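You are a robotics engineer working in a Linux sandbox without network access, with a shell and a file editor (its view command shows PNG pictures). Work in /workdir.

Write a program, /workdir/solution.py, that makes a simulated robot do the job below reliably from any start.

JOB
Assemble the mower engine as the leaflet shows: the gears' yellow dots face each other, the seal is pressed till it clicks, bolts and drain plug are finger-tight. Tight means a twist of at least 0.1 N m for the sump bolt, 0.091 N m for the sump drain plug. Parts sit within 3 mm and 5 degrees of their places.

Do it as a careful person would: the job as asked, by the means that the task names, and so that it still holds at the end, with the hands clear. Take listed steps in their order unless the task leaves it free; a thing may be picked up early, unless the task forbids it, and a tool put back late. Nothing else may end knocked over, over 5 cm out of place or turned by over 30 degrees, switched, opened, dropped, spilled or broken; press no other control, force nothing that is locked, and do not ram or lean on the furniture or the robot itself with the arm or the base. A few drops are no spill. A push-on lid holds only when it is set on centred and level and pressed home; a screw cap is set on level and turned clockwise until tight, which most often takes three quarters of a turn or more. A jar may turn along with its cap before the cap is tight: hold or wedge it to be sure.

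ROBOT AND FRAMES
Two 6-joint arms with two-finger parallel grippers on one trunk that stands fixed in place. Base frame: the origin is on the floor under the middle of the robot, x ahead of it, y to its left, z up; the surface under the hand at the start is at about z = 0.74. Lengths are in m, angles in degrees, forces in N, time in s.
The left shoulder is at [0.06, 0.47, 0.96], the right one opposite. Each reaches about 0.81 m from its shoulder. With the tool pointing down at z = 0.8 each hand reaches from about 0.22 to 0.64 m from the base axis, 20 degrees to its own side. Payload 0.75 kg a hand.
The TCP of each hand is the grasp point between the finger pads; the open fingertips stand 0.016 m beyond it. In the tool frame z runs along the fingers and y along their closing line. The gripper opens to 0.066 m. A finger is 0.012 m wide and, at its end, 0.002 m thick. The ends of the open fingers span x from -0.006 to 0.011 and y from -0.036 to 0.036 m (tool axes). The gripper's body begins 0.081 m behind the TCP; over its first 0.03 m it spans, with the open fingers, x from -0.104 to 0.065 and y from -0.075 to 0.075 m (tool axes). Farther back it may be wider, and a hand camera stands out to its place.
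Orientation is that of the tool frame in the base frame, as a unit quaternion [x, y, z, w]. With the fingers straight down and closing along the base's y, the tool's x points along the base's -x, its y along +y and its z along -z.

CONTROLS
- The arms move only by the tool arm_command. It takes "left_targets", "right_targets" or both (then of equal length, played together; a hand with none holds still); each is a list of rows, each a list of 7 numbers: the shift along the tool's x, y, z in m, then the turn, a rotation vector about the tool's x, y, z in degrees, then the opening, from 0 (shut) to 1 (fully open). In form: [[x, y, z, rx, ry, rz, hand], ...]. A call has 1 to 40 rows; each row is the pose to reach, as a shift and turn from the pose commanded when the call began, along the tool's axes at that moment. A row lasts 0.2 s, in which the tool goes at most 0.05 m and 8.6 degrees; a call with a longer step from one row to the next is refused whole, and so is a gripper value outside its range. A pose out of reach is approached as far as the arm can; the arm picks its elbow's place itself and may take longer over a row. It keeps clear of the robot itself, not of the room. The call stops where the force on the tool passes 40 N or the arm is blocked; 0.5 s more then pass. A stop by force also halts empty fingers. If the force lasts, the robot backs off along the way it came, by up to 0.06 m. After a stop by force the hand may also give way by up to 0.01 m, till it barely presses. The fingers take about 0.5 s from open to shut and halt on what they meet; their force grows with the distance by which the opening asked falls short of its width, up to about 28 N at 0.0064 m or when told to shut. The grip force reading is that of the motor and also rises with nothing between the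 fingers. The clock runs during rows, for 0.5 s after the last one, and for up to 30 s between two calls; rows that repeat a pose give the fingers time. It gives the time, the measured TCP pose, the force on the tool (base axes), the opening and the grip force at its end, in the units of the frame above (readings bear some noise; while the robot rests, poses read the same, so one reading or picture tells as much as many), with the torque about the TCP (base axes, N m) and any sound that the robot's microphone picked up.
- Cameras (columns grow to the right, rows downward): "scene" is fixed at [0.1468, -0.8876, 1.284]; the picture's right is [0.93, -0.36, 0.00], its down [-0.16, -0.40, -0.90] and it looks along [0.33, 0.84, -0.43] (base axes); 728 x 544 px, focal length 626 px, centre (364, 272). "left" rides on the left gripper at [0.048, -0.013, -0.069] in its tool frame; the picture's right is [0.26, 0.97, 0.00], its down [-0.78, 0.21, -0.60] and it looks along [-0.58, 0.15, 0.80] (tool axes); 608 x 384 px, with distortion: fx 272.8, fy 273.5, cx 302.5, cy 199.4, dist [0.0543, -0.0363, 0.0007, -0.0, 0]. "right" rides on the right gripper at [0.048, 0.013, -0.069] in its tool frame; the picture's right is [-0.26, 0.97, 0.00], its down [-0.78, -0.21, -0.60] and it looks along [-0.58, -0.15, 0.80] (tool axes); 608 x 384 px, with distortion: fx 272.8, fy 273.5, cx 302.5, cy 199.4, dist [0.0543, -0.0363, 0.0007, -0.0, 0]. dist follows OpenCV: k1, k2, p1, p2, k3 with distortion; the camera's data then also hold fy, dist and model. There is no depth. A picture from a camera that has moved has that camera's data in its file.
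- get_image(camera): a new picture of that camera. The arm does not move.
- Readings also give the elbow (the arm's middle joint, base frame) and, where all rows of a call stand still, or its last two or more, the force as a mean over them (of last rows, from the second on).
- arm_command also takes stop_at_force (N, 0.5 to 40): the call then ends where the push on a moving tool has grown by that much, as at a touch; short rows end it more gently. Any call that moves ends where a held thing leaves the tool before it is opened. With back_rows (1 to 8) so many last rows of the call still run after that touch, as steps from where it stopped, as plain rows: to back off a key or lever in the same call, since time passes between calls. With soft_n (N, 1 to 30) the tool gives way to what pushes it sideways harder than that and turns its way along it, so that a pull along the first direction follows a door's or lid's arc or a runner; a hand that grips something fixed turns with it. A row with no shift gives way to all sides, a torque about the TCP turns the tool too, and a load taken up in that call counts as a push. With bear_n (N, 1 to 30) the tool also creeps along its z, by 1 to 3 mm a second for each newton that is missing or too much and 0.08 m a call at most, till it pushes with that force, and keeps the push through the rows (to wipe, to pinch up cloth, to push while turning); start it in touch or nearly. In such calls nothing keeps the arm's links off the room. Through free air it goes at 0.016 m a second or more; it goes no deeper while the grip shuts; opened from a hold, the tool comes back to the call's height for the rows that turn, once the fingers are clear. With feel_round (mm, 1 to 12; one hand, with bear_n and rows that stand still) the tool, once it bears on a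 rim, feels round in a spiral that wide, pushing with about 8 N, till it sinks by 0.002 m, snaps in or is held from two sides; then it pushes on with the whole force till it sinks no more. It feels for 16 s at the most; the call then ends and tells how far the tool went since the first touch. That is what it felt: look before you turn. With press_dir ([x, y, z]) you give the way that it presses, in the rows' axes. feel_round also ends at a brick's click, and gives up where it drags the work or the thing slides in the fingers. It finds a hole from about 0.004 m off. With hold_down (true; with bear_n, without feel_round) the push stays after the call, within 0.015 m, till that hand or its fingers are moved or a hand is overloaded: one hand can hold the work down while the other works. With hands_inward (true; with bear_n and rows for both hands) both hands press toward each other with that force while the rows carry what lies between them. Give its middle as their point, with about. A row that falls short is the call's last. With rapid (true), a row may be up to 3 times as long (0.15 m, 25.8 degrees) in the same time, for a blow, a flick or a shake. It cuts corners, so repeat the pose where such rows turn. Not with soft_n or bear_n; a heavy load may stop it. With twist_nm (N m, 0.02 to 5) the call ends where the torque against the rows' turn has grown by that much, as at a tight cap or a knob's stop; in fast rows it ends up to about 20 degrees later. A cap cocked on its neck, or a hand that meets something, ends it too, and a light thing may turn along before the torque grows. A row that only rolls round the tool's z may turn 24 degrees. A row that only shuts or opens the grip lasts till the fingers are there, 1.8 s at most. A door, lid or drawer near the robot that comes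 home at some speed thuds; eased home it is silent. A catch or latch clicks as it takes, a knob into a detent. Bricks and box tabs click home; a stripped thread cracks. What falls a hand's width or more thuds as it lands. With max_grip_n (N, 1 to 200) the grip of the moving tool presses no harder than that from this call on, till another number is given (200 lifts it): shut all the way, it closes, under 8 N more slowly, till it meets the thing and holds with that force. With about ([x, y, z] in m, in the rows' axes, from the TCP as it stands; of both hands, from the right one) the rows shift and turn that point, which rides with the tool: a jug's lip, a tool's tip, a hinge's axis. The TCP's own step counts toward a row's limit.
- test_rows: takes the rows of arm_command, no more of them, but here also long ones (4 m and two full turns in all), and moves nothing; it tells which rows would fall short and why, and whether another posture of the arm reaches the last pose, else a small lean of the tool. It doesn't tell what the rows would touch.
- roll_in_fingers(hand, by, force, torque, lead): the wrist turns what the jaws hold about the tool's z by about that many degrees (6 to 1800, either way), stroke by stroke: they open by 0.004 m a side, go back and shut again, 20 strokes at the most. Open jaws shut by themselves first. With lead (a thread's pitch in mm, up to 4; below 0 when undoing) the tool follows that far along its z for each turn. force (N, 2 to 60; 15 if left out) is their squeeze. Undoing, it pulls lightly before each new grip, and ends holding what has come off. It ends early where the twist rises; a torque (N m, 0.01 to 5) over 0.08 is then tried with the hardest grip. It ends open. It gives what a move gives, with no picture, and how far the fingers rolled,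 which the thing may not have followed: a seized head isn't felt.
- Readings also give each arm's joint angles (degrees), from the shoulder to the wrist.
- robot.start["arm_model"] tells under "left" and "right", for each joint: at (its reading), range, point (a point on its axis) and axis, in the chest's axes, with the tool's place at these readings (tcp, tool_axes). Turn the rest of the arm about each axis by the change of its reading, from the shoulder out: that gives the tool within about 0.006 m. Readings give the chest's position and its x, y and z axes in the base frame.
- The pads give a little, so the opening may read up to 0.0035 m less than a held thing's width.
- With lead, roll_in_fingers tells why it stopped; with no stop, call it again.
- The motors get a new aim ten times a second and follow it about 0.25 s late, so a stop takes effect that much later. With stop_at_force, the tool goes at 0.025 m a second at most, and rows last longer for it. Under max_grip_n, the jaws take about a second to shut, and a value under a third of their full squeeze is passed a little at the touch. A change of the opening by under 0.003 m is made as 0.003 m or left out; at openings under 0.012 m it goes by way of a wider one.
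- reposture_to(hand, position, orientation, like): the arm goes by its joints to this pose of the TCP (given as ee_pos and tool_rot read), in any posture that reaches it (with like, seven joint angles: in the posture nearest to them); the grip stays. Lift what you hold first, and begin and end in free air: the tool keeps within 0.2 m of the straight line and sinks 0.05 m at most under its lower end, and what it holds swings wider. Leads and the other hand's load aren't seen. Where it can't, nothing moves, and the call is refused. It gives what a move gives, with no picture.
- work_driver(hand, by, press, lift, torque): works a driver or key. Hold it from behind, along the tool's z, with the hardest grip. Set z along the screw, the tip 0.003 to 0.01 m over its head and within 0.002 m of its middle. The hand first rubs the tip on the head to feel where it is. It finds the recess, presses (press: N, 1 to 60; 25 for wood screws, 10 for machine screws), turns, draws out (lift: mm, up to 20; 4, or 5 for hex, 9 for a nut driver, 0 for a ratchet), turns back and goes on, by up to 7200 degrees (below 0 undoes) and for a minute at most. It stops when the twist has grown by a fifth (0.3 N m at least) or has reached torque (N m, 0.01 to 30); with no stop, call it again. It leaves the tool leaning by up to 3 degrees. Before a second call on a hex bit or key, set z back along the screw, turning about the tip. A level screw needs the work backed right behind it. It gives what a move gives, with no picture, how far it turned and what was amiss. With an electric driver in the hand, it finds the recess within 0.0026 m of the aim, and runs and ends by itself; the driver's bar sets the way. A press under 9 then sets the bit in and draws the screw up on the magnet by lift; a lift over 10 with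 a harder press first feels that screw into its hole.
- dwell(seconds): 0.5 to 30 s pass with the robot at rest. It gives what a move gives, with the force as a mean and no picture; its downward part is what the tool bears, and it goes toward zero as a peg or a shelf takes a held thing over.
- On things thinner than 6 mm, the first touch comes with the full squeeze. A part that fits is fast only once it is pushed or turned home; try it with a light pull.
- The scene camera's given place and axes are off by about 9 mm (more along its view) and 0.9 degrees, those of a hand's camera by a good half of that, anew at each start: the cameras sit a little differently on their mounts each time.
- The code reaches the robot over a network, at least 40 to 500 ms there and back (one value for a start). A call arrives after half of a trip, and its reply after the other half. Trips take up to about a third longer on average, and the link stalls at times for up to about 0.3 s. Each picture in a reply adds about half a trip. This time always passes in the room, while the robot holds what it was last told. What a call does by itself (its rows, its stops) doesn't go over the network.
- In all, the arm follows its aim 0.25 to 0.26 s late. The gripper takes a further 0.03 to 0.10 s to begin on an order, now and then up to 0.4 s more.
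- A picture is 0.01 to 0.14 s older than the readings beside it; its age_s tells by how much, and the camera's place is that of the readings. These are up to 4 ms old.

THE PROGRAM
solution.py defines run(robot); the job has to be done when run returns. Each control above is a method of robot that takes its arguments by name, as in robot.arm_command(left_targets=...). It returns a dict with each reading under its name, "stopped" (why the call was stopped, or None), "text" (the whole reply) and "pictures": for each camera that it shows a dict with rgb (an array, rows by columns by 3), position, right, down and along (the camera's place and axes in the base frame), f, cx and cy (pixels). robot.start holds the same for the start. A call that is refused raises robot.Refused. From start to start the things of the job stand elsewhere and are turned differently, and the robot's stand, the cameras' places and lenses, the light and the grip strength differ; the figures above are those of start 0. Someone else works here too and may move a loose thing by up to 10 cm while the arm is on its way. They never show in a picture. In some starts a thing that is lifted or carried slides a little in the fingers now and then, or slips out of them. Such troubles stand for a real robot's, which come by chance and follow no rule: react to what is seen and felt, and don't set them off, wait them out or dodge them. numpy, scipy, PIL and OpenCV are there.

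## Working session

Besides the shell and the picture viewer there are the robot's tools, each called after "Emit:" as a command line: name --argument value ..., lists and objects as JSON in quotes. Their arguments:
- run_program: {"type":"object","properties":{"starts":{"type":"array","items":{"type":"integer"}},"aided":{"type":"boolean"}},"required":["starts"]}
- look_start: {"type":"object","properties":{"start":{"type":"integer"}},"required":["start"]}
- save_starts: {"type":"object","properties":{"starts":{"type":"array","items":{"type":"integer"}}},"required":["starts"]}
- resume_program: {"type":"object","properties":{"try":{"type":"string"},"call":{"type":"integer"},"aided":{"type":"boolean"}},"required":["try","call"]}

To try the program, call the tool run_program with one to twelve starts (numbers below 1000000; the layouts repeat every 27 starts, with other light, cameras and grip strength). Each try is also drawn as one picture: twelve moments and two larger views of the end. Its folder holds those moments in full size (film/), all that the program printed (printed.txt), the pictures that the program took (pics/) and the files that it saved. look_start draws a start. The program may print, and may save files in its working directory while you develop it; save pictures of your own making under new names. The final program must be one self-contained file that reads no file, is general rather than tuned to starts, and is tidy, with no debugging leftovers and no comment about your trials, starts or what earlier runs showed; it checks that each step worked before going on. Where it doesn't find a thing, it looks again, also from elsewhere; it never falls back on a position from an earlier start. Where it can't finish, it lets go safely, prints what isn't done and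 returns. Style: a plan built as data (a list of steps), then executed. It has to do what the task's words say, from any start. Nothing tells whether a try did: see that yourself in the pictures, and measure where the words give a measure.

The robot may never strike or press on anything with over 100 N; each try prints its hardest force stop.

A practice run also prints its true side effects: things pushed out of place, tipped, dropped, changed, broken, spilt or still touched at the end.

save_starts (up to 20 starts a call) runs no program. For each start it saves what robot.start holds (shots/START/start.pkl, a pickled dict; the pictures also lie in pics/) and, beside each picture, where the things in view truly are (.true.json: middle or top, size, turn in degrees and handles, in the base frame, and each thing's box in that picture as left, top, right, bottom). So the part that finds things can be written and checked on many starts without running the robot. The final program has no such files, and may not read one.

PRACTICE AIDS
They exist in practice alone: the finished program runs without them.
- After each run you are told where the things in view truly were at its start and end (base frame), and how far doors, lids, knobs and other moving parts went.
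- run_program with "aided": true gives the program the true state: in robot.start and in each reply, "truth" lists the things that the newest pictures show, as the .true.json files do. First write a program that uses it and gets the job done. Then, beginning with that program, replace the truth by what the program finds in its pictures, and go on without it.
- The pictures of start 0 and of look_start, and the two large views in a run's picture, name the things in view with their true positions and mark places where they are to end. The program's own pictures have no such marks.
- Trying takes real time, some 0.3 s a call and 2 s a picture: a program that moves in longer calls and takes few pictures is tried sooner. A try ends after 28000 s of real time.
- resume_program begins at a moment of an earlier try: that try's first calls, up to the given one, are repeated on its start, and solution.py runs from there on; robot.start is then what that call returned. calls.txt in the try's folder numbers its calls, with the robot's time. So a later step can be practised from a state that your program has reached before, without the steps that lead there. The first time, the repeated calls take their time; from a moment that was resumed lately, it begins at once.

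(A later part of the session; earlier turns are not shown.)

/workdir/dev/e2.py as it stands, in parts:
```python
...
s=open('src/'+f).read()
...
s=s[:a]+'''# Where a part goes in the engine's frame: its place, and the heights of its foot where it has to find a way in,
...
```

Emit:
run_program --starts '[593517,291253,687773,592903,332247,314143,514478,769258]'

```text
start 593517: the program ran to its end; ended at 2651 s after 1314 calls; force stops 0; side effects: none; picture: runs/080_start593517/film.png
truly, at the start (base frame, m): timing gear middle [0.431, -0.2, 0.747], turned -153.0 degrees; camshaft middle [0.643, -0.378, 0.778], turned 62.0 degrees; governor gear middle [0.609, -0.122, 0.749], turned 91.0 degrees; governor sleeve middle [0.516, -0.434, 0.749], turned 118.0 degrees; thrust washer middle [0.43, -0.125, 0.741], turned -10.0 degrees; ball bearing middle [0.534, 0.173, 0.746], turned -38.0 degrees; dowel pin middle [0.559, -0.444, 0.75], turned 126.0 degrees; dowel pin middle [0.401, -0.267, 0.75], turned -92.0 degrees; sump gasket middle [0.377, 0.305, 0.755], turned -84.0 degrees; sump cover middle [0.664, 0.33, 0.76], turned -114.0 degrees; drive pulley middle [0.327, -0.439, 0.751], turned 175.0 degrees; oil seal middle [0.317, -0.353, 0.744], turned -114.0 degrees; sump drain plug middle [0.337, -0.234, 0.75], turned 18.0 degrees; sump bolt middle [0.427, -0.329, 0.746], turned -43.0 degrees; sump bolt middle [0.452, 0.155, 0.746], turned -86.0 degrees; sump bolt middle [0.357, -0.162, 0.747], turned -169.0 degrees
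truly, at the end (base frame, m): sump gasket middle [0.447, 0.015, 0.813], turned -90.0 degrees; sump cover middle [0.447, 0.015, 0.834], turned -90.0 degrees; drive pulley middle [0.445, 0.035, 0.871], turned 15.0 degrees; oil seal middle [0.445, 0.035, 0.853], turned 76.0 degrees; sump drain plug middle [0.399, 0.015, 0.846], turned 140.0 degrees; sump bolt middle [0.507, -0.057, 0.825], turned -152.0 degrees; sump bolt middle [0.398, 0.072, 0.825], turned 61.0 degrees; sump bolt middle [0.497, 0.063, 0.825], turned 173.0 degrees; sump bolt middle [0.389, -0.045, 0.825], turned -85.0 degrees; washer rest middle [0.435, -0.385, 0.746], turned -90.0 degrees; gasket rest middle [0.378, 0.3, 0.747], turned -84.0 degrees; bolt rack middle [0.527, -0.275, 0.756], turned -90.0 degrees
The timing gear is fitted.
The camshaft is fitted.
The governor gear is fitted.
The sleeve is fitted.
The washer is fitted.
The bearing is fitted.
The dowel is fitted.
The dowel is fitted.
The gasket is fitted.
The cover is fitted.
The bolt is fitted.
The bolt is fitted.
The bolt is fitted.
The bolt is fitted.
The plug is fitted.
The seal is fitted.
The pulley is fitted.

start 291253: the program ran to its end; ended at 2111 s after 1308 calls; force stops 0; side effects: none; picture: runs/080_start291253/film.png
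truly, at the start (base frame, m): timing gear middle [0.26, -0.108, 0.747], turned 165.0 degrees; camshaft middle [0.522, -0.57, 0.778], turned 16.0 degrees; governor gear middle [0.314, -0.467, 0.749], turned 124.0 degrees; governor sleeve middle [0.291, -0.554, 0.749], turned 112.0 degrees; thrust washer middle [0.389, -0.548, 0.741], turned 93.0 degrees; ball bearing middle [0.345, -0.343, 0.746], turned -87.0 degrees; dowel pin middle [0.264, -0.176, 0.75], turned 145.0 degrees; dowel pin middle [0.262, -0.252, 0.75], turned 12.0 degrees; sump gasket middle [0.339, 0.195, 0.755], turned -99.0 degrees; sump cover middle [0.558, 0.199, 0.76], turned -98.0 degrees; drive pulley middle [0.38, -0.256, 0.751], turned 173.0 degrees; oil seal middle [0.302, -0.233, 0.744], turned 6.0 degrees; sump drain plug middle [0.54, -0.153, 0.75], turned -6.0 degrees; sump bolt middle [0.46, 0.04, 0.746], turned 87.0 degrees; sump bolt middle [0.415, -0.332, 0.746], turned 117.0 degrees; sump bolt middle [0.594, -0.446, 0.747], turned -59.0 degrees
truly, at the end (base frame, m): sump gasket middle [0.396, -0.086, 0.813], turned -90.0 degrees; sump cover middle [0.397, -0.086, 0.834], turned -90.0 degrees; drive pulley middle [0.395, -0.065, 0.871], turned 143.0 degrees; sump drain plug middle [0.349, -0.085, 0.846], turned -175.0 degrees; sump bolt middle [0.447, -0.037, 0.825], turned 145.0 degrees; sump bolt middle [0.349, -0.028, 0.825], turned -81.0 degrees; sump bolt middle [0.457, -0.157, 0.825], turned -97.0 degrees; sump bolt middle [0.339, -0.145, 0.825], turned -89.0 degrees; washer rest middle [0.385, -0.485, 0.746], turned -90.0 degrees; bolt rack middle [0.477, -0.375, 0.756], turned -90.0 degrees; gasket rest middle [0.339, 0.19, 0.747], turned -99.0 degrees
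The timing gear is fitted.
The camshaft is fitted.
The governor gear is fitted.
The sleeve is fitted.
The washer is fitted.
The bearing is fitted.
The dowel is fitted.
The dowel is fitted.
The gasket is fitted.
Trouble: the left arm does not reach.
The cover is fitted.
The bolt is fitted.
The bolt is fitted.
The bolt is fitted.
The bolt is fitted.
The plug is fitted.
The seal is fitted.
The pulley is fitted.

start 687773: the program ran to its end; ended at 2380 s after 1272 calls; force stops 0; side effects: none; picture: runs/080_start687773/film.png
truly, at the start (base frame, m): timing gear middle [0.366, 0.011, 0.747], turned 128.0 degrees; camshaft middle [0.592, -0.572, 0.778], turned 169.0 degrees; governor gear middle [0.492, -0.551, 0.749], turned 103.0 degrees; governor sleeve middle [0.657, -0.268, 0.749], turned -7.0 degrees; thrust washer middle [0.468, -0.425, 0.741], turned -84.0 degrees; ball bearing middle [0.358, -0.104, 0.746], turned 103.0 degrees; dowel pin middle [0.468, -0.319, 0.75], turned 141.0 degrees; dowel pin middle [0.646, -0.129, 0.75], turned -119.0 degrees; sump gasket middle [0.457, 0.203, 0.755], turned -91.0 degrees; sump cover middle [0.669, 0.211, 0.76], turned -73.0 degrees; drive pulley middle [0.403, -0.397, 0.751], turned 83.0 degrees; oil seal middle [0.4, -0.237, 0.744], turned -160.0 degrees; sump drain plug middle [0.379, -0.297, 0.75], turned 109.0 degrees; sump bolt middle [0.71, -0.402, 0.746], turned -1.0 degrees; sump bolt middle [0.363, -0.495, 0.746], turned 129.0 degrees; sump bolt middle [0.511, -0.204, 0.747], turned 164.0 degrees
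truly, at the end (base frame, m): ball bearing middle [0.495, -0.065, 0.824], turned 95.0 degrees; sump gasket middle [0.497, -0.085, 0.813], turned -90.0 degrees; sump cover middle [0.497, -0.086, 0.834], turned -90.0 degrees; drive pulley middle [0.495, -0.065, 0.871], turned 133.0 degrees; oil seal middle [0.495, -0.065, 0.853], turned -147.0 degrees; sump drain plug middle [0.449, -0.085, 0.846], turned -118.0 degrees; sump bolt middle [0.557, -0.157, 0.825], turned 2.0 degrees; sump bolt middle [0.448, -0.028, 0.825], turned -127.0 degrees; sump bolt middle [0.439, -0.145, 0.825], turned -160.0 degrees; sump bolt middle [0.547, -0.037, 0.825], turned -117.0 degrees; washer rest middle [0.485, -0.485, 0.746], turned -90.0 degrees; bolt rack middle [0.577, -0.375, 0.756], turned -90.0 degrees; gasket rest middle [0.457, 0.199, 0.747], turned -91.0 degrees
The timing gear is fitted.
The camshaft is fitted.
The governor gear is fitted.
The sleeve is fitted.
The washer is fitted.
The bearing is fitted.
The dowel is fitted.
The dowel is fitted.
The gasket is fitted.
The cover is fitted.
The bolt is fitted.
The bolt is fitted.
The bolt is fitted.
The bolt is fitted.
The plug is fitted.
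The seal is fitted.
The pulley is fitted.

start 592903: the program ran to its end; ended at 2601 s after 1297 calls; force stops 0; side effects: none; picture: runs/080_start592903/film.png
truly, at the start (base frame, m): timing gear middle [0.308, -0.041, 0.747], turned -95.0 degrees; camshaft middle [0.709, -0.293, 0.778], turned -25.0 degrees; governor gear middle [0.327, -0.219, 0.749], turned 57.0 degrees; governor sleeve middle [0.621, -0.147, 0.749], turned -141.0 degrees; thrust washer middle [0.432, -0.187, 0.741], turned -28.0 degrees; ball bearing middle [0.575, -0.033, 0.746], turned 162.0 degrees; dowel pin middle [0.588, -0.159, 0.75], turned -167.0 degrees; dowel pin middle [0.42, -0.279, 0.75], turned 51.0 degrees; sump gasket middle [0.373, 0.307, 0.755], turned -82.0 degrees; sump cover middle [0.613, 0.315, 0.76], turned 9.0 degrees; drive pulley middle [0.368, -0.375, 0.751], turned -44.0 degrees; oil seal middle [0.603, -0.214, 0.744], turned -107.0 degrees; sump drain plug middle [0.3, 0.06, 0.75], turned -75.0 degrees; sump bolt middle [0.639, -0.046, 0.746], turned 67.0 degrees; sump bolt middle [0.462, -0.053, 0.747], turned 175.0 degrees; sump bolt middle [0.608, -0.314, 0.747], turned 55.0 degrees
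truly, at the end (base frame, m): sump gasket middle [0.446, 0.065, 0.813], turned -90.0 degrees; sump cover middle [0.447, 0.065, 0.834], turned -90.0 degrees; drive pulley middle [0.445, 0.085, 0.871], turned -114.0 degrees; sump drain plug middle [0.399, 0.066, 0.846], turned -37.0 degrees; sump bolt middle [0.497, 0.113, 0.825], turned -83.0 degrees; sump bolt middle [0.389, 0.005, 0.825], turned 141.0 degrees; sump bolt middle [0.398, 0.122, 0.825], turned -156.0 degrees; sump bolt middle [0.507, -0.007, 0.825], turned -167.0 degrees; washer rest middle [0.435, -0.335, 0.746], turned -90.0 degrees; gasket rest middle [0.374, 0.303, 0.747], turned -82.0 degrees
The timing gear is fitted.
The camshaft is fitted.
The governor gear is fitted.
The sleeve is fitted.
The washer is fitted.
The bearing is fitted.
The dowel is fitted.
The dowel is fitted.
The gasket is fitted.
The cover is fitted.
The bolt is fitted.
The bolt is fitted.
The bolt is fitted.
The bolt is fitted.
The plug is fitted.
The seal is fitted.
The pulley is fitted.

start 332247: the program ran to its end; ended at 3034 s after 1683 calls; force stops 0; side effects: none; picture: runs/080_start332247/film.png
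truly, at the start (base frame, m): timing gear middle [0.315, 0.076, 0.747], turned -104.0 degrees; camshaft middle [0.451, -0.193, 0.769], turned 39.0 degrees; governor gear middle [0.592, -0.533, 0.749], turned 99.0 degrees; governor sleeve middle [0.362, -0.273, 0.749], turned -64.0 degrees; thrust washer middle [0.34, -0.193, 0.741], turned 47.0 degrees; ball bearing middle [0.619, -0.267, 0.746], turned -174.0 degrees; dowel pin middle [0.313, -0.14, 0.75], turned -167.0 degrees; dowel pin middle [0.664, -0.342, 0.75], turned -42.0 degrees; sump gasket middle [0.46, 0.202, 0.755], turned -75.0 degrees; sump cover middle [0.685, 0.272, 0.76], turned -79.0 degrees; drive pulley middle [0.322, -0.38, 0.751], turned -141.0 degrees; oil seal middle [0.309, -0.054, 0.744], turned 150.0 degrees; sump drain plug middle [0.619, -0.143, 0.75], turned 101.0 degrees; sump bolt middle [0.602, -0.333, 0.746], turned 17.0 degrees; sump bolt middle [0.671, -0.399, 0.747], turned 60.0 degrees; sump bolt middle [0.406, -0.315, 0.747], turned 86.0 degrees
truly, at the end (base frame, m): sump gasket middle [0.447, -0.036, 0.813], turned -90.0 degrees; sump cover middle [0.447, -0.035, 0.834], turned -90.0 degrees; drive pulley middle [0.445, -0.015, 0.871], turned 90.0 degrees; oil seal middle [0.445, -0.015, 0.853], turned 139.0 degrees; sump drain plug middle [0.399, -0.035, 0.846], turned -69.0 degrees; sump bolt middle [0.389, -0.095, 0.825], turned -129.0 degrees; sump bolt middle [0.497, 0.013, 0.825], turned -96.0 degrees; sump bolt middle [0.399, 0.022, 0.825], turned -137.0 degrees; sump bolt middle [0.507, -0.107, 0.825], turned -130.0 degrees; washer rest middle [0.435, -0.435, 0.746], turned -90.0 degrees; bolt rack middle [0.527, -0.325, 0.756], turned -90.0 degrees
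The timing gear is fitted.
The camshaft is fitted.
Trouble: the governor gear is not where it was.
The governor gear is fitted.
The sleeve is fitted.
The washer is fitted.
The bearing is fitted.
The dowel is fitted.
The dowel is fitted.
The gasket is fitted.
The cover is fitted.
The bolt is fitted.
Trouble: the right arm was stopped on its way.
The bolt is fitted.
Trouble: the bolt does not show in its place.
The bolt is fitted.
The bolt is fitted.
The plug is fitted.
The seal is fitted.
The pulley is fitted.

start 314143: the program ran to its end; ended at 2527 s after 1289 calls; force stops 0; side effects: none; picture: runs/080_start314143/film.png
truly, at the start (base frame, m): timing gear middle [0.325, -0.293, 0.747], turned -128.0 degrees; camshaft middle [0.623, -0.592, 0.778], turned -3.0 degrees; governor gear middle [0.371, -0.577, 0.749], turned -101.0 degrees; governor sleeve middle [0.3, -0.145, 0.749], turned 148.0 degrees; thrust washer middle [0.397, -0.336, 0.741], turned -47.0 degrees; ball bearing middle [0.308, -0.052, 0.746], turned 20.0 degrees; dowel pin middle [0.297, -0.381, 0.75], turned -100.0 degrees; dowel pin middle [0.591, -0.355, 0.75], turned 145.0 degrees; sump gasket middle [0.436, 0.102, 0.755], turned -68.0 degrees; sump cover middle [0.684, 0.167, 0.76], turned 147.0 degrees; drive pulley middle [0.34, -0.482, 0.751], turned 123.0 degrees; oil seal middle [0.519, -0.6, 0.744], turned 164.0 degrees; sump drain plug middle [0.557, -0.225, 0.75], turned -18.0 degrees; sump bolt middle [0.655, -0.499, 0.746], turned -18.0 degrees; sump bolt middle [0.404, -0.401, 0.746], turned 145.0 degrees; sump bolt middle [0.481, -0.281, 0.747], turned -14.0 degrees
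truly, at the end (base frame, m): sump gasket middle [0.447, -0.136, 0.813], turned -90.0 degrees; sump cover middle [0.447, -0.136, 0.834], turned -90.0 degrees; drive pulley middle [0.445, -0.115, 0.871], turned 132.0 degrees; oil seal middle [0.445, -0.115, 0.853], turned -141.0 degrees; sump drain plug middle [0.399, -0.135, 0.846], turned -40.0 degrees; sump bolt middle [0.497, -0.087, 0.825], turned 141.0 degrees; sump bolt middle [0.507, -0.207, 0.825], turned -164.0 degrees; sump bolt middle [0.389, -0.195, 0.825], turned -98.0 degrees; sump bolt middle [0.399, -0.078, 0.825], turned -125.0 degrees; washer rest middle [0.435, -0.535, 0.746], turned -90.0 degrees; bolt rack middle [0.527, -0.425, 0.756], turned -90.0 degrees
The timing gear is fitted.
The camshaft is fitted.
The governor gear is fitted.
The sleeve is fitted.
The washer is fitted.
The bearing is fitted.
The dowel is fitted.
The dowel is fitted.
The gasket is fitted.
The cover is fitted.
The bolt is fitted.
The bolt is fitted.
The bolt is fitted.
The bolt is fitted.
The plug is fitted.
The seal is fitted.
The pulley is fitted.

start 514478: the program ran to its end; ended at 2378 s after 1416 calls; force stops 1, the hardest at 40 N; side effects: none; picture: runs/080_start514478/film.png
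truly, at the start (base frame, m): timing gear middle [0.278, 0.084, 0.747], turned 60.0 degrees; camshaft middle [0.535, -0.142, 0.778], turned -161.0 degrees; governor gear middle [0.38, -0.005, 0.749], turned 179.0 degrees; governor sleeve middle [0.257, -0.024, 0.749], turned -42.0 degrees; thrust washer middle [0.451, -0.262, 0.741], turned -79.0 degrees; ball bearing middle [0.323, -0.231, 0.746], turned -90.0 degrees; dowel pin middle [0.45, 0.081, 0.75], turned -59.0 degrees; sump gasket middle [0.334, 0.506, 0.755], turned -76.0 degrees; sump cover middle [0.558, 0.491, 0.76], turned -58.0 degrees; drive pulley middle [0.29, -0.11, 0.751], turned 64.0 degrees; oil seal middle [0.575, 0.032, 0.744], turned -24.0 degrees; sump drain plug middle [0.555, 0.145, 0.75], turned 62.0 degrees; sump bolt middle [0.368, 0.056, 0.746], turned -156.0 degrees; sump bolt middle [0.387, -0.247, 0.747], turned 134.0 degrees; sump bolt middle [0.536, 0.097, 0.747], turned 12.0 degrees; washer rest middle [0.385, -0.185, 0.746], turned -90.0 degrees
truly, at the end (base frame, m): sump gasket middle [0.397, 0.214, 0.813], turned -90.0 degrees; sump cover middle [0.397, 0.215, 0.834], turned -90.0 degrees; drive pulley middle [0.395, 0.235, 0.871], turned -62.0 degrees; oil seal middle [0.395, 0.235, 0.853], turned -19.0 degrees; sump drain plug middle [0.349, 0.215, 0.846], turned 146.0 degrees; sump bolt middle [0.447, 0.263, 0.825], turned 136.0 degrees; sump bolt middle [0.348, 0.272, 0.825], turned 140.0 degrees; sump bolt middle [0.457, 0.144, 0.825], turned -121.0 degrees; sump bolt middle [0.339, 0.155, 0.825], turned -151.0 degrees; gasket rest middle [0.336, 0.502, 0.747], turned -76.0 degrees; washer rest middle [0.385, -0.185, 0.746], turned -90.0 degrees
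The timing gear is fitted.
The camshaft is fitted.
The governor gear is fitted.
The sleeve is fitted.
The washer is fitted.
The bearing is fitted.
The dowel is fitted.
The dowel is fitted.
The gasket is fitted.
The cover is fitted.
The bolt is fitted.
The bolt is fitted.
The bolt is fitted.
The bolt is fitted.
Trouble: the left hand does not get down to the plug.
Trouble: the left arm is held up.
The plug is fitted.
The seal is fitted.
The pulley is fitted.

start 769258: the program ran to its end; ended at 4450 s after 2173 calls; force stops 1, the hardest at 57 N; side effects: en seal is still touched; picture: runs/080_start769258/film.png
truly, at the start (base frame, m): timing gear middle [0.268, -0.02, 0.747], turned 146.0 degrees; camshaft middle [0.479, -0.296, 0.783], turned -35.0 degrees; governor gear middle [0.266, -0.188, 0.749], turned 84.0 degrees; governor sleeve middle [0.324, -0.109, 0.749], turned 46.0 degrees; thrust washer middle [0.394, -0.019, 0.741], turned 170.0 degrees; ball bearing middle [0.285, -0.327, 0.746], turned -164.0 degrees; dowel pin middle [0.655, -0.212, 0.75], turned -88.0 degrees; dowel pin middle [0.268, 0.037, 0.75], turned -26.0 degrees; sump gasket middle [0.347, 0.395, 0.755], turned -71.0 degrees; sump cover middle [0.592, 0.433, 0.76], turned 168.0 degrees; drive pulley middle [0.365, -0.357, 0.751], turned -158.0 degrees; oil seal middle [0.258, 0.113, 0.744], turned -28.0 degrees; sump drain plug middle [0.483, -0.041, 0.75], turned -172.0 degrees; sump bolt middle [0.537, -0.012, 0.747], turned -143.0 degrees; sump bolt middle [0.502, 0.209, 0.747], turned -70.0 degrees; sump bolt middle [0.552, 0.061, 0.747], turned 61.0 degrees
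truly, at the end (base frame, m): sump gasket middle [0.397, 0.115, 0.813], turned -90.0 degrees; sump cover middle [0.397, 0.115, 0.834], turned -90.0 degrees; drive pulley middle [0.365, -0.357, 0.751], turned -158.0 degrees; sump drain plug middle [0.349, 0.115, 0.846], turned 144.0 degrees; sump bolt middle [0.339, 0.055, 0.825], turned -78.0 degrees; sump bolt middle [0.457, 0.043, 0.825], turned 112.0 degrees; sump bolt middle [0.348, 0.172, 0.825], turned 63.0 degrees; sump bolt middle [0.447, 0.163, 0.825], turned -64.0 degrees; gasket rest middle [0.349, 0.391, 0.747], turned -71.0 degrees; washer rest middle [0.385, -0.285, 0.746], turned -90.0 degrees
The timing gear is fitted.
The camshaft is fitted.
The governor gear is fitted.
The sleeve is fitted.
The washer is fitted.
The bearing is fitted.
The dowel is fitted.
The dowel is fitted.
Trouble: the left hand does not get down to the bolt.
Trouble: the gasket is not in the fingers.
Trouble: the gasket does not show in its place.
The gasket is fitted.
Trouble: the cover is not where it was.
The cover is fitted.
The bolt is fitted.
The bolt is fitted.
The bolt is fitted.
The bolt is fitted.
Trouble: the plug does not get tight.
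The plug is fitted.
Trouble: the seal is not in the fingers.
Trouble: the seal does not show in its place.
Trouble: the seal does not show in its place.
Trouble: the seal does not show in its place.
Trouble: the seal does not show in its place.
Trouble: the seal does not show in its place.
Trouble: the seal does not show in its place.
Trouble: the seal does not show in its place.
Stopped, as the seal could not be fitted. Not done: seal, pulley.
```

```bash
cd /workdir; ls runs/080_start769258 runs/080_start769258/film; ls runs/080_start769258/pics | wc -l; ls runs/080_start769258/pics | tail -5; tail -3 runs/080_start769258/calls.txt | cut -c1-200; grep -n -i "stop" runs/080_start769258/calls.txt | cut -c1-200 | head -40
```

```text
runs/080_start769258:
calls.txt
film
film.png
pics
printed.txt
solution.py

runs/080_start769258/film:
00_0s.png
01_88s.png
02_222s.png
03_441s.png
04_832s.png
05_1140s.png
06_1563s.png
07_2139s.png
08_2921s.png
09_3410s.png
10_3988s.png
11_4450s.png
1100
987_left.png
989_left.json
989_left.png
999_left.json
999_left.png
2171 4445.2 s arm_command
2172 4445.4 s get_image
2173 4450.0 s arm_command
```

View /workdir/runs/080_start769258/film.png

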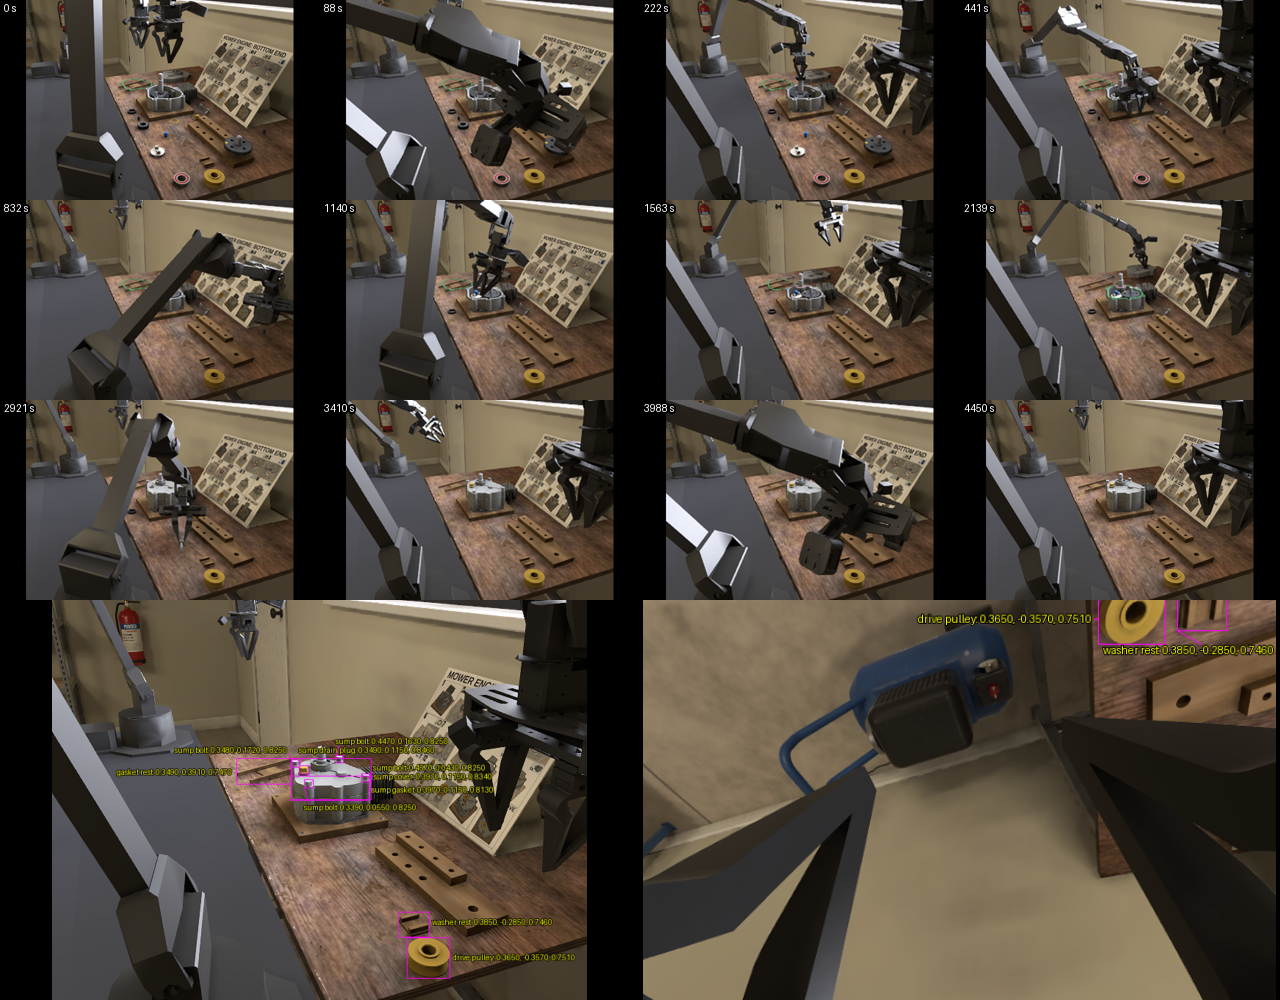

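```bash
cd /workdir; cat > dev/pics.py <<'EOF'
import sys,glob,os,cv2,numpy as np
run,a,b=sys.argv[1],int(sys.argv[2]),int(sys.argv[3]);hand=sys.argv[4] if len(sys.argv)>4 else '*';w=int(os.environ.get('PW',304));step=int(os.environ.get('STEP',1))
F=sorted(glob.glob('/workdir/runs/%s/pics/*_%s.png'%(run,hand)),key=lambda f:int(os.path.basename(f).split('_')[0]))
F=[f for f in F if a<=int(os.path.basename(f).split('_')[0])<=b][::step][:36]
T=[]
for f in F:
    im=cv2.resize(cv2.imread(f),(w,w*384//608),interpolation=cv2.INTER_AREA);im=(255*(im/255)**.75).astype(np.uint8)
    cv2.putText(im,os.path.basename(f)[:-4],(3,12),0,.42,(0,255,255));T.append(im)
n=1216//w
while len(T)%n:T.append(T[0]*0)
cv2.imwrite('/workdir/v/a.png',np.vstack([np.hstack(T[i:i+n]) for i in range(0,len(T),n)]))
EOF
ls runs/080_start769258/pics/*.png | xargs -n1 basename | sort -n | awk -F_ '$1>1540 && $1<1740' | tr '\n' ' ' | sed 's/.png//g;s/_left/L/g;s/_right/R/g'
```

```text
1595L 1599R 1608R 1611R 1614R 1620R 1624L 1627L 1630L 1633L 1645L 1710L 1724L 1727L 1730L 1736L 1739L 
```

```bash
cd /workdir; ls runs/080_start769258/pics/*.png | xargs -n1 basename | sort -n | awk -F_ '$1>1700 && $1<1900' | tr '\n' ' ' | sed 's/.png//g;s/_left/L/g;s/_right/R/g'; PW=405 python dev/pics.py 080_start769258 1724 1785 left
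```

```text
1710L 1724L 1727L 1730L 1736L 1739L 1740L 1741L 1744L 1747L 1751L 1753L 1755L 1757L 1759L 1761L 1763L 1765L 1767L 1769L 1771L 1773L 1775L 1777L 1779L 1781L 1783L 1787R 1789R 1791R 1793R 1795R 1797R 1799R 1801R 1803R 1805R 1807R 1809R 1811R 1813R 1815R 1817R 1819R 1821R 1824L 1827L 1830L 1832L 1834L 1836L 1839L 1841L 1843L 1845L 1847L 1849L 1851L 1853L 1855L 1857L 1859L 1861L 1863L 1867R 1869R 1871R 1873R 1875R 1877R 1879R 1881R 1883R 1885R 1887R 1889R 1891R 1893R 1895R 1897R 1899R 
```

View /workdir/v/a.png

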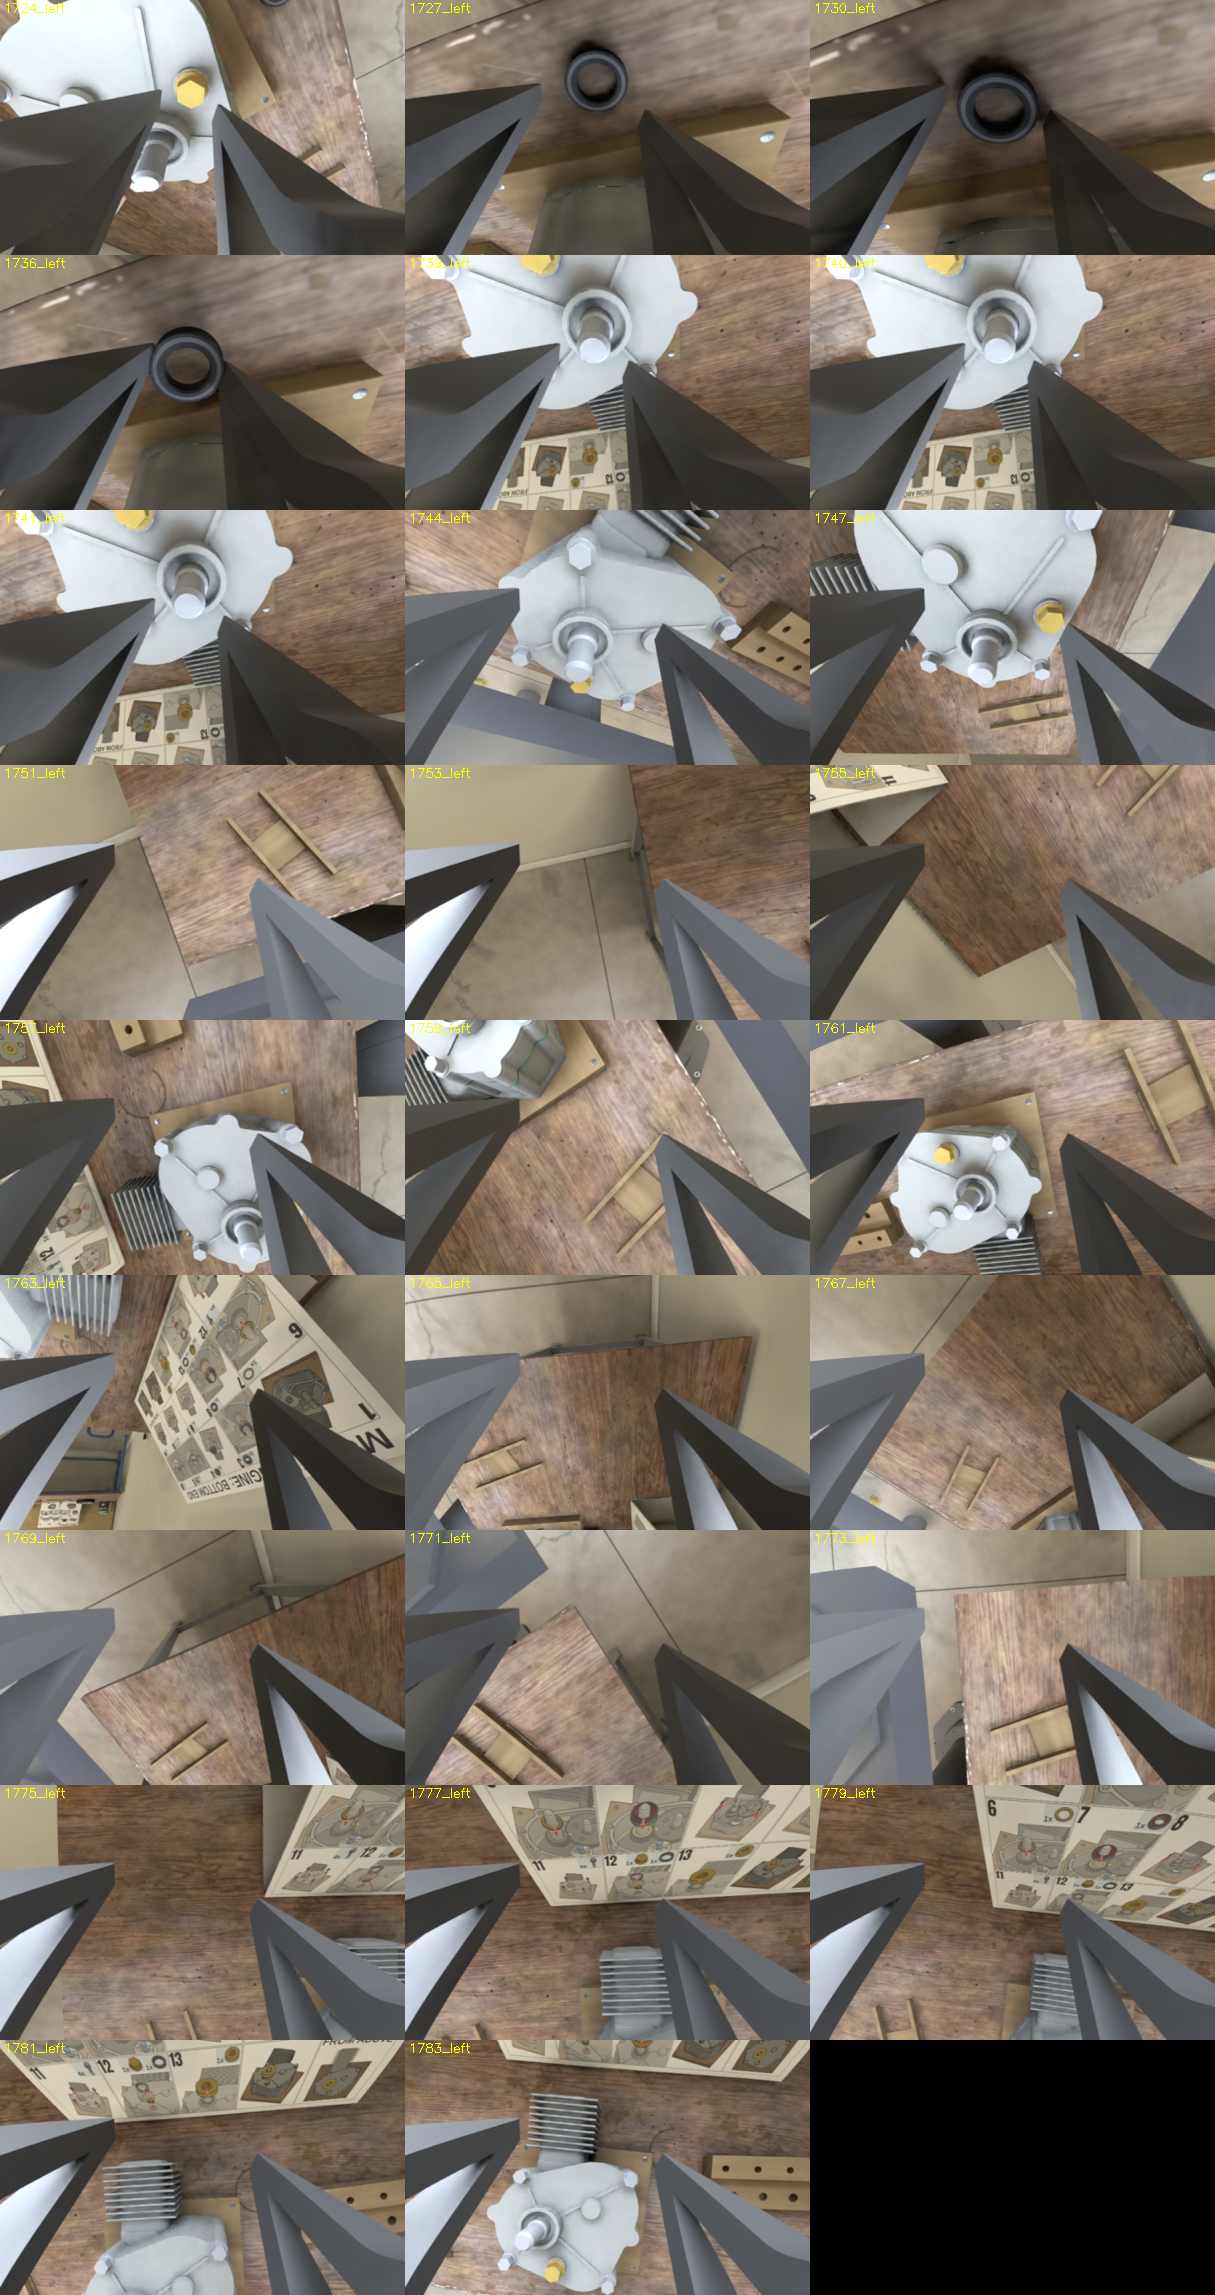

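```bash
cd /workdir; cat > dev/inner.py <<'EOF'
import sys,glob,os,cv2,numpy as np
T=[]
for run in sorted(sum((glob.glob('/workdir/runs/%s_start*'%r) for r in sys.argv[1:]),[])):
    best=(-1,None,None)
    for f in glob.glob(run+'/pics/*.png'):
        n=int(os.path.basename(f).split('_')[0])
        if not 350<n<1150 or 'scene' in f: continue
        im=cv2.imread(f);h,s,v=cv2.split(cv2.cvtColor(im[::2,::2],cv2.COLOR_BGR2HSV))
        green=((h>55)&(h<90)&(s>80)&(v>35)).sum();red=(((h<4)|(h>172))&(s>120)&(v>50)).sum();blue=((h>100)&(h<118)&(s>130)&(v>50)).sum()
        sc=min(green/8,red/2,blue*2)
        if sc>best[0]: best=(sc,f,im)
    im=(255*(best[2]/255)**.75).astype(np.uint8);cv2.putText(im,run.split('/')[-1]+' '+os.path.basename(best[1]),(3,14),0,.5,(0,255,255));T.append(im)
while len(T)%2:T.append(T[0]*0)
cv2.imwrite('/workdir/v/a.png',np.vstack([np.hstack(T[i:i+2]) for i in range(0,len(T),2)]))
EOF
time python dev/inner.py 080
```

```text
real	0m4.:00s
user	0m4.908s
sys	0m0.112s
```

View /workdir/v/a.png

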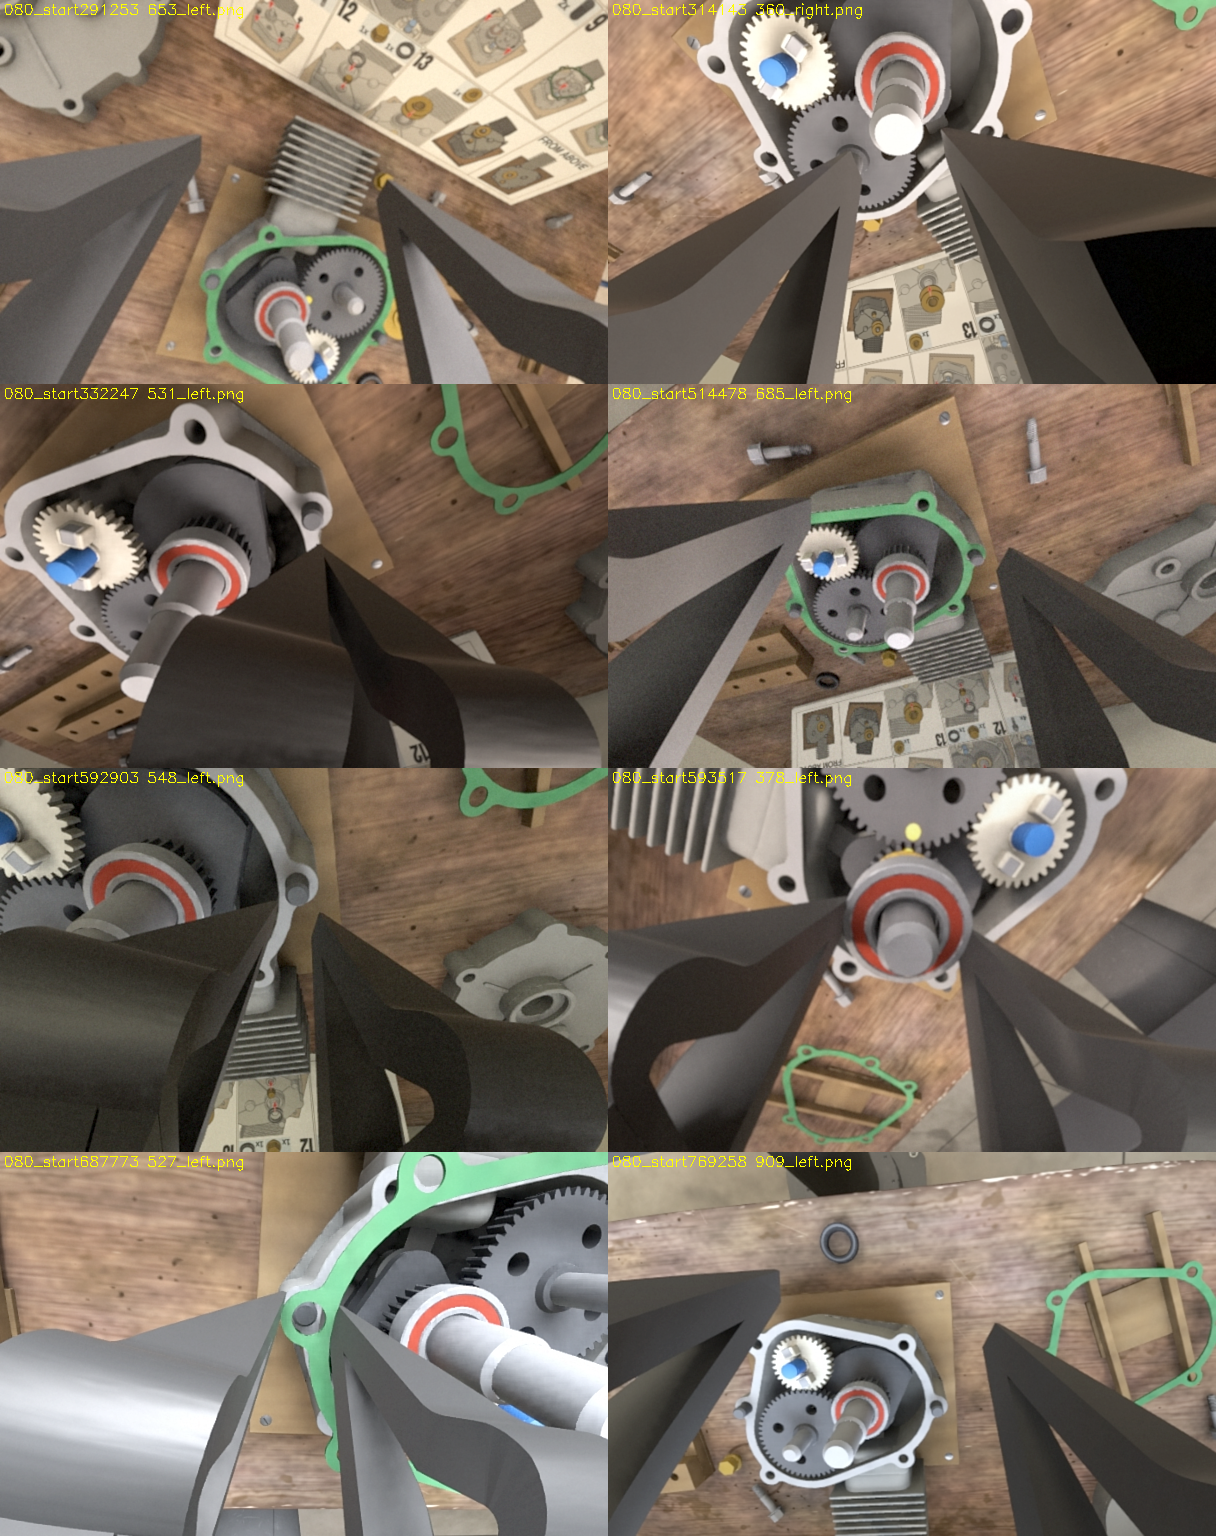

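Emit:
run_program --starts '[409450,241280]'

```text
start 409450: the program ran to its end; ended at 2495 s after 1487 calls; force stops 0; side effects: none; picture: runs/081_start409450/film.png
truly, at the start (base frame, m): timing gear middle [0.317, -0.01, 0.747], turned 172.0 degrees; camshaft middle [0.595, -0.469, 0.778], turned 147.0 degrees; governor gear middle [0.383, -0.251, 0.749], turned -88.0 degrees; governor sleeve middle [0.294, -0.246, 0.749], turned -71.0 degrees; thrust washer middle [0.374, -0.323, 0.741], turned -71.0 degrees; ball bearing middle [0.424, -0.179, 0.746], turned -16.0 degrees; dowel pin middle [0.589, -0.323, 0.75], turned -128.0 degrees; dowel pin middle [0.466, -0.283, 0.75], turned 173.0 degrees; sump gasket middle [0.392, 0.18, 0.755], turned -97.0 degrees; sump cover middle [0.606, 0.261, 0.76], turned -75.0 degrees; drive pulley middle [0.349, -0.459, 0.751], turned 120.0 degrees; oil seal middle [0.333, -0.179, 0.744], turned 132.0 degrees; sump drain plug middle [0.588, -0.158, 0.75], turned -81.0 degrees; sump bolt middle [0.627, 0.021, 0.747], turned -67.0 degrees; sump bolt middle [0.49, -0.177, 0.746], turned 114.0 degrees; sump bolt middle [0.623, -0.247, 0.747], turned 27.0 degrees
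truly, at the end (base frame, m): sump gasket middle [0.447, -0.036, 0.813], turned -90.0 degrees; sump cover middle [0.447, -0.036, 0.834], turned -90.0 degrees; drive pulley middle [0.445, -0.015, 0.871], turned 16.0 degrees; oil seal middle [0.445, -0.015, 0.853], turned 140.0 degrees; sump drain plug middle [0.399, -0.035, 0.846], turned 113.0 degrees; sump bolt middle [0.507, -0.107, 0.825], turned 138.0 degrees; sump bolt middle [0.389, -0.095, 0.825], turned -85.0 degrees; sump bolt middle [0.497, 0.013, 0.825], turned -129.0 degrees; sump bolt middle [0.398, 0.022, 0.825], turned -119.0 degrees; washer rest middle [0.435, -0.435, 0.746], turned -90.0 degrees; bolt rack middle [0.533, -0.327, 0.756], turned -93.0 degrees
The timing gear is fitted.
The camshaft is fitted.
The governor gear is fitted.
The sleeve is fitted.
The washer is fitted.
The bearing is fitted.
The dowel is fitted.
The dowel is fitted.
The gasket is fitted.
The cover is fitted.
The bolt is fitted.
The bolt is fitted.
The bolt is fitted.
Trouble: the bolt is not in the fingers.
The bolt is fitted.
The plug is fitted.
Trouble: the seal is not in the fingers.
Trouble: the seal does not show in its place.
The seal is fitted.
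The pulley is fitted.

start 241280: the program ran to its end; ended at 3192 s after 1375 calls; force stops 0; side effects: none; picture: runs/081_start241280/film.png
truly, at the start (base frame, m): timing gear middle [0.502, -0.3, 0.747], turned -29.0 degrees; camshaft middle [0.606, 0.061, 0.778], turned 91.0 degrees; governor gear middle [0.325, 0.194, 0.749], turned 80.0 degrees; governor sleeve middle [0.432, -0.123, 0.749], turned 92.0 degrees; thrust washer middle [0.355, -0.007, 0.741], turned -42.0 degrees; ball bearing middle [0.446, -0.048, 0.746], turned 5.0 degrees; dowel pin middle [0.362, -0.124, 0.75], turned 36.0 degrees; dowel pin middle [0.317, 0.076, 0.75], turned 60.0 degrees; sump gasket middle [0.425, 0.47, 0.755], turned -94.0 degrees; sump cover middle [0.67, 0.49, 0.76], turned 131.0 degrees; drive pulley middle [0.327, -0.307, 0.751], turned -166.0 degrees; oil seal middle [0.353, 0.026, 0.745], turned -2.0 degrees; sump drain plug middle [0.354, -0.178, 0.75], turned 174.0 degrees; sump bolt middle [0.426, 0.038, 0.747], turned -27.0 degrees; sump bolt middle [0.308, -0.151, 0.747], turned 95.0 degrees; sump bolt middle [0.611, -0.019, 0.747], turned -39.0 degrees
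truly, at the end (base frame, m): sump gasket middle [0.447, 0.165, 0.813], turned -90.0 degrees; sump cover middle [0.447, 0.164, 0.834], turned -90.0 degrees; drive pulley middle [0.445, 0.185, 0.871], turned -162.0 degrees; oil seal middle [0.445, 0.185, 0.853], turned -104.0 degrees; sump drain plug middle [0.399, 0.165, 0.846], turned -78.0 degrees; sump bolt middle [0.497, 0.213, 0.825], turned 147.0 degrees; sump bolt middle [0.389, 0.105, 0.825], turned 68.0 degrees; sump bolt middle [0.507, 0.093, 0.825], turned -116.0 degrees; sump bolt middle [0.398, 0.222, 0.825], turned 70.0 degrees; gasket rest middle [0.426, 0.466, 0.747], turned -94.0 degrees; washer rest middle [0.435, -0.235, 0.746], turned -90.0 degrees
The timing gear is fitted.
The camshaft is fitted.
The governor gear is fitted.
The sleeve is fitted.
The washer is fitted.
The bearing is fitted.
The dowel is fitted.
The dowel is fitted.
The gasket is fitted.
The cover is fitted.
The bolt is fitted.
The bolt is fitted.
The bolt is fitted.
The bolt is fitted.
The plug is fitted.
The seal is fitted.
The pulley is fitted.
```

```bash
cd /workdir; cat > dev/dots.py <<'EOF'
import sys,glob,os,cv2,numpy as np
T=[]
for run in sorted(sum((glob.glob('/workdir/runs/%s_start*'%r) for r in sys.argv[1:]),[])):
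    best=(-1,None,None,None)
    for f in glob.glob(run+'/pics/*.png'):
        n=int(os.path.basename(f).split('_')[0])
        if not 115<n<420 or 'scene' in f: continue
        im=cv2.imread(f);h,s,v=cv2.split(cv2.cvtColor(cv2.GaussianBlur(im,(0,0),1),cv2.COLOR_BGR2HSV))
        m=((h>22)&(h<36)&(s>70)&(v>120)).astype(np.uint8)
        _,_,st,c=cv2.connectedComponentsWithStats(m)
        B=[(a,p) for (x,y,w,hh,a),p in zip(st[1:],c[1:]) if 35<a<500 and a>.6*w*hh and .5<w/hh<2]
        for i,(a,p) in enumerate(B):
            for b,q in B[:i]:
                if np.hypot(*(p-q))<4.5*np.sqrt(max(a,b)) and min(a,b)>best[0]: best=(min(a,b),f,im,(p+q)/2)
    if best[1] is None: print('none',run);continue
    x,y=best[3];im=cv2.warpAffine(best[2],np.float32([[1,0,150-x],[0,1,150-y]]),(300,300))
    im=(255*(im/255)**.75).astype(np.uint8);cv2.putText(im,run.split('start')[-1]+' '+os.path.basename(best[1]),(3,14),0,.5,(0,255,255));T.append(im)
while len(T)%4:T.append(T[0]*0)
cv2.imwrite('/workdir/v/a1.png',np.vstack([np.hstack(T[i:i+4]) for i in range(0,len(T),4)]))
EOF
python dev/dots.py 080 081; ls runs/081_start409450/pics/*.png | xargs -n1 basename | sort -n | awk -F_ '$1>1290' | tr '\n' ' ' | sed 's/.png//g;s/_left/L/g;s/_right/R/g'; cmp solution.py dev/tidy_079.py && echo same; python dev/pics.py 081_start409450 1300 1345
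```

```text
1292R 1304R 1373R 1376R 1381R 1385R 1388R 1389R 1390R 1394L 1399R 1403L 1405L 1407L 1409L 1411L 1413L 1415L 1417L 1419L 1421L 1423L 1425L 1427L 1429L 1431L 1433L 1435L 1439R 1441R 1443R 1445R 1447R 1449R 1451R 1453R 1455R 1457R 1460R 1462R 1464R 1466R 1468R 1470R 1472R 1476R 1482R 1486R 1489R 1498R 1505R 1525R 1529R 1535R 1538R 1541R 1548R 1556R same
```

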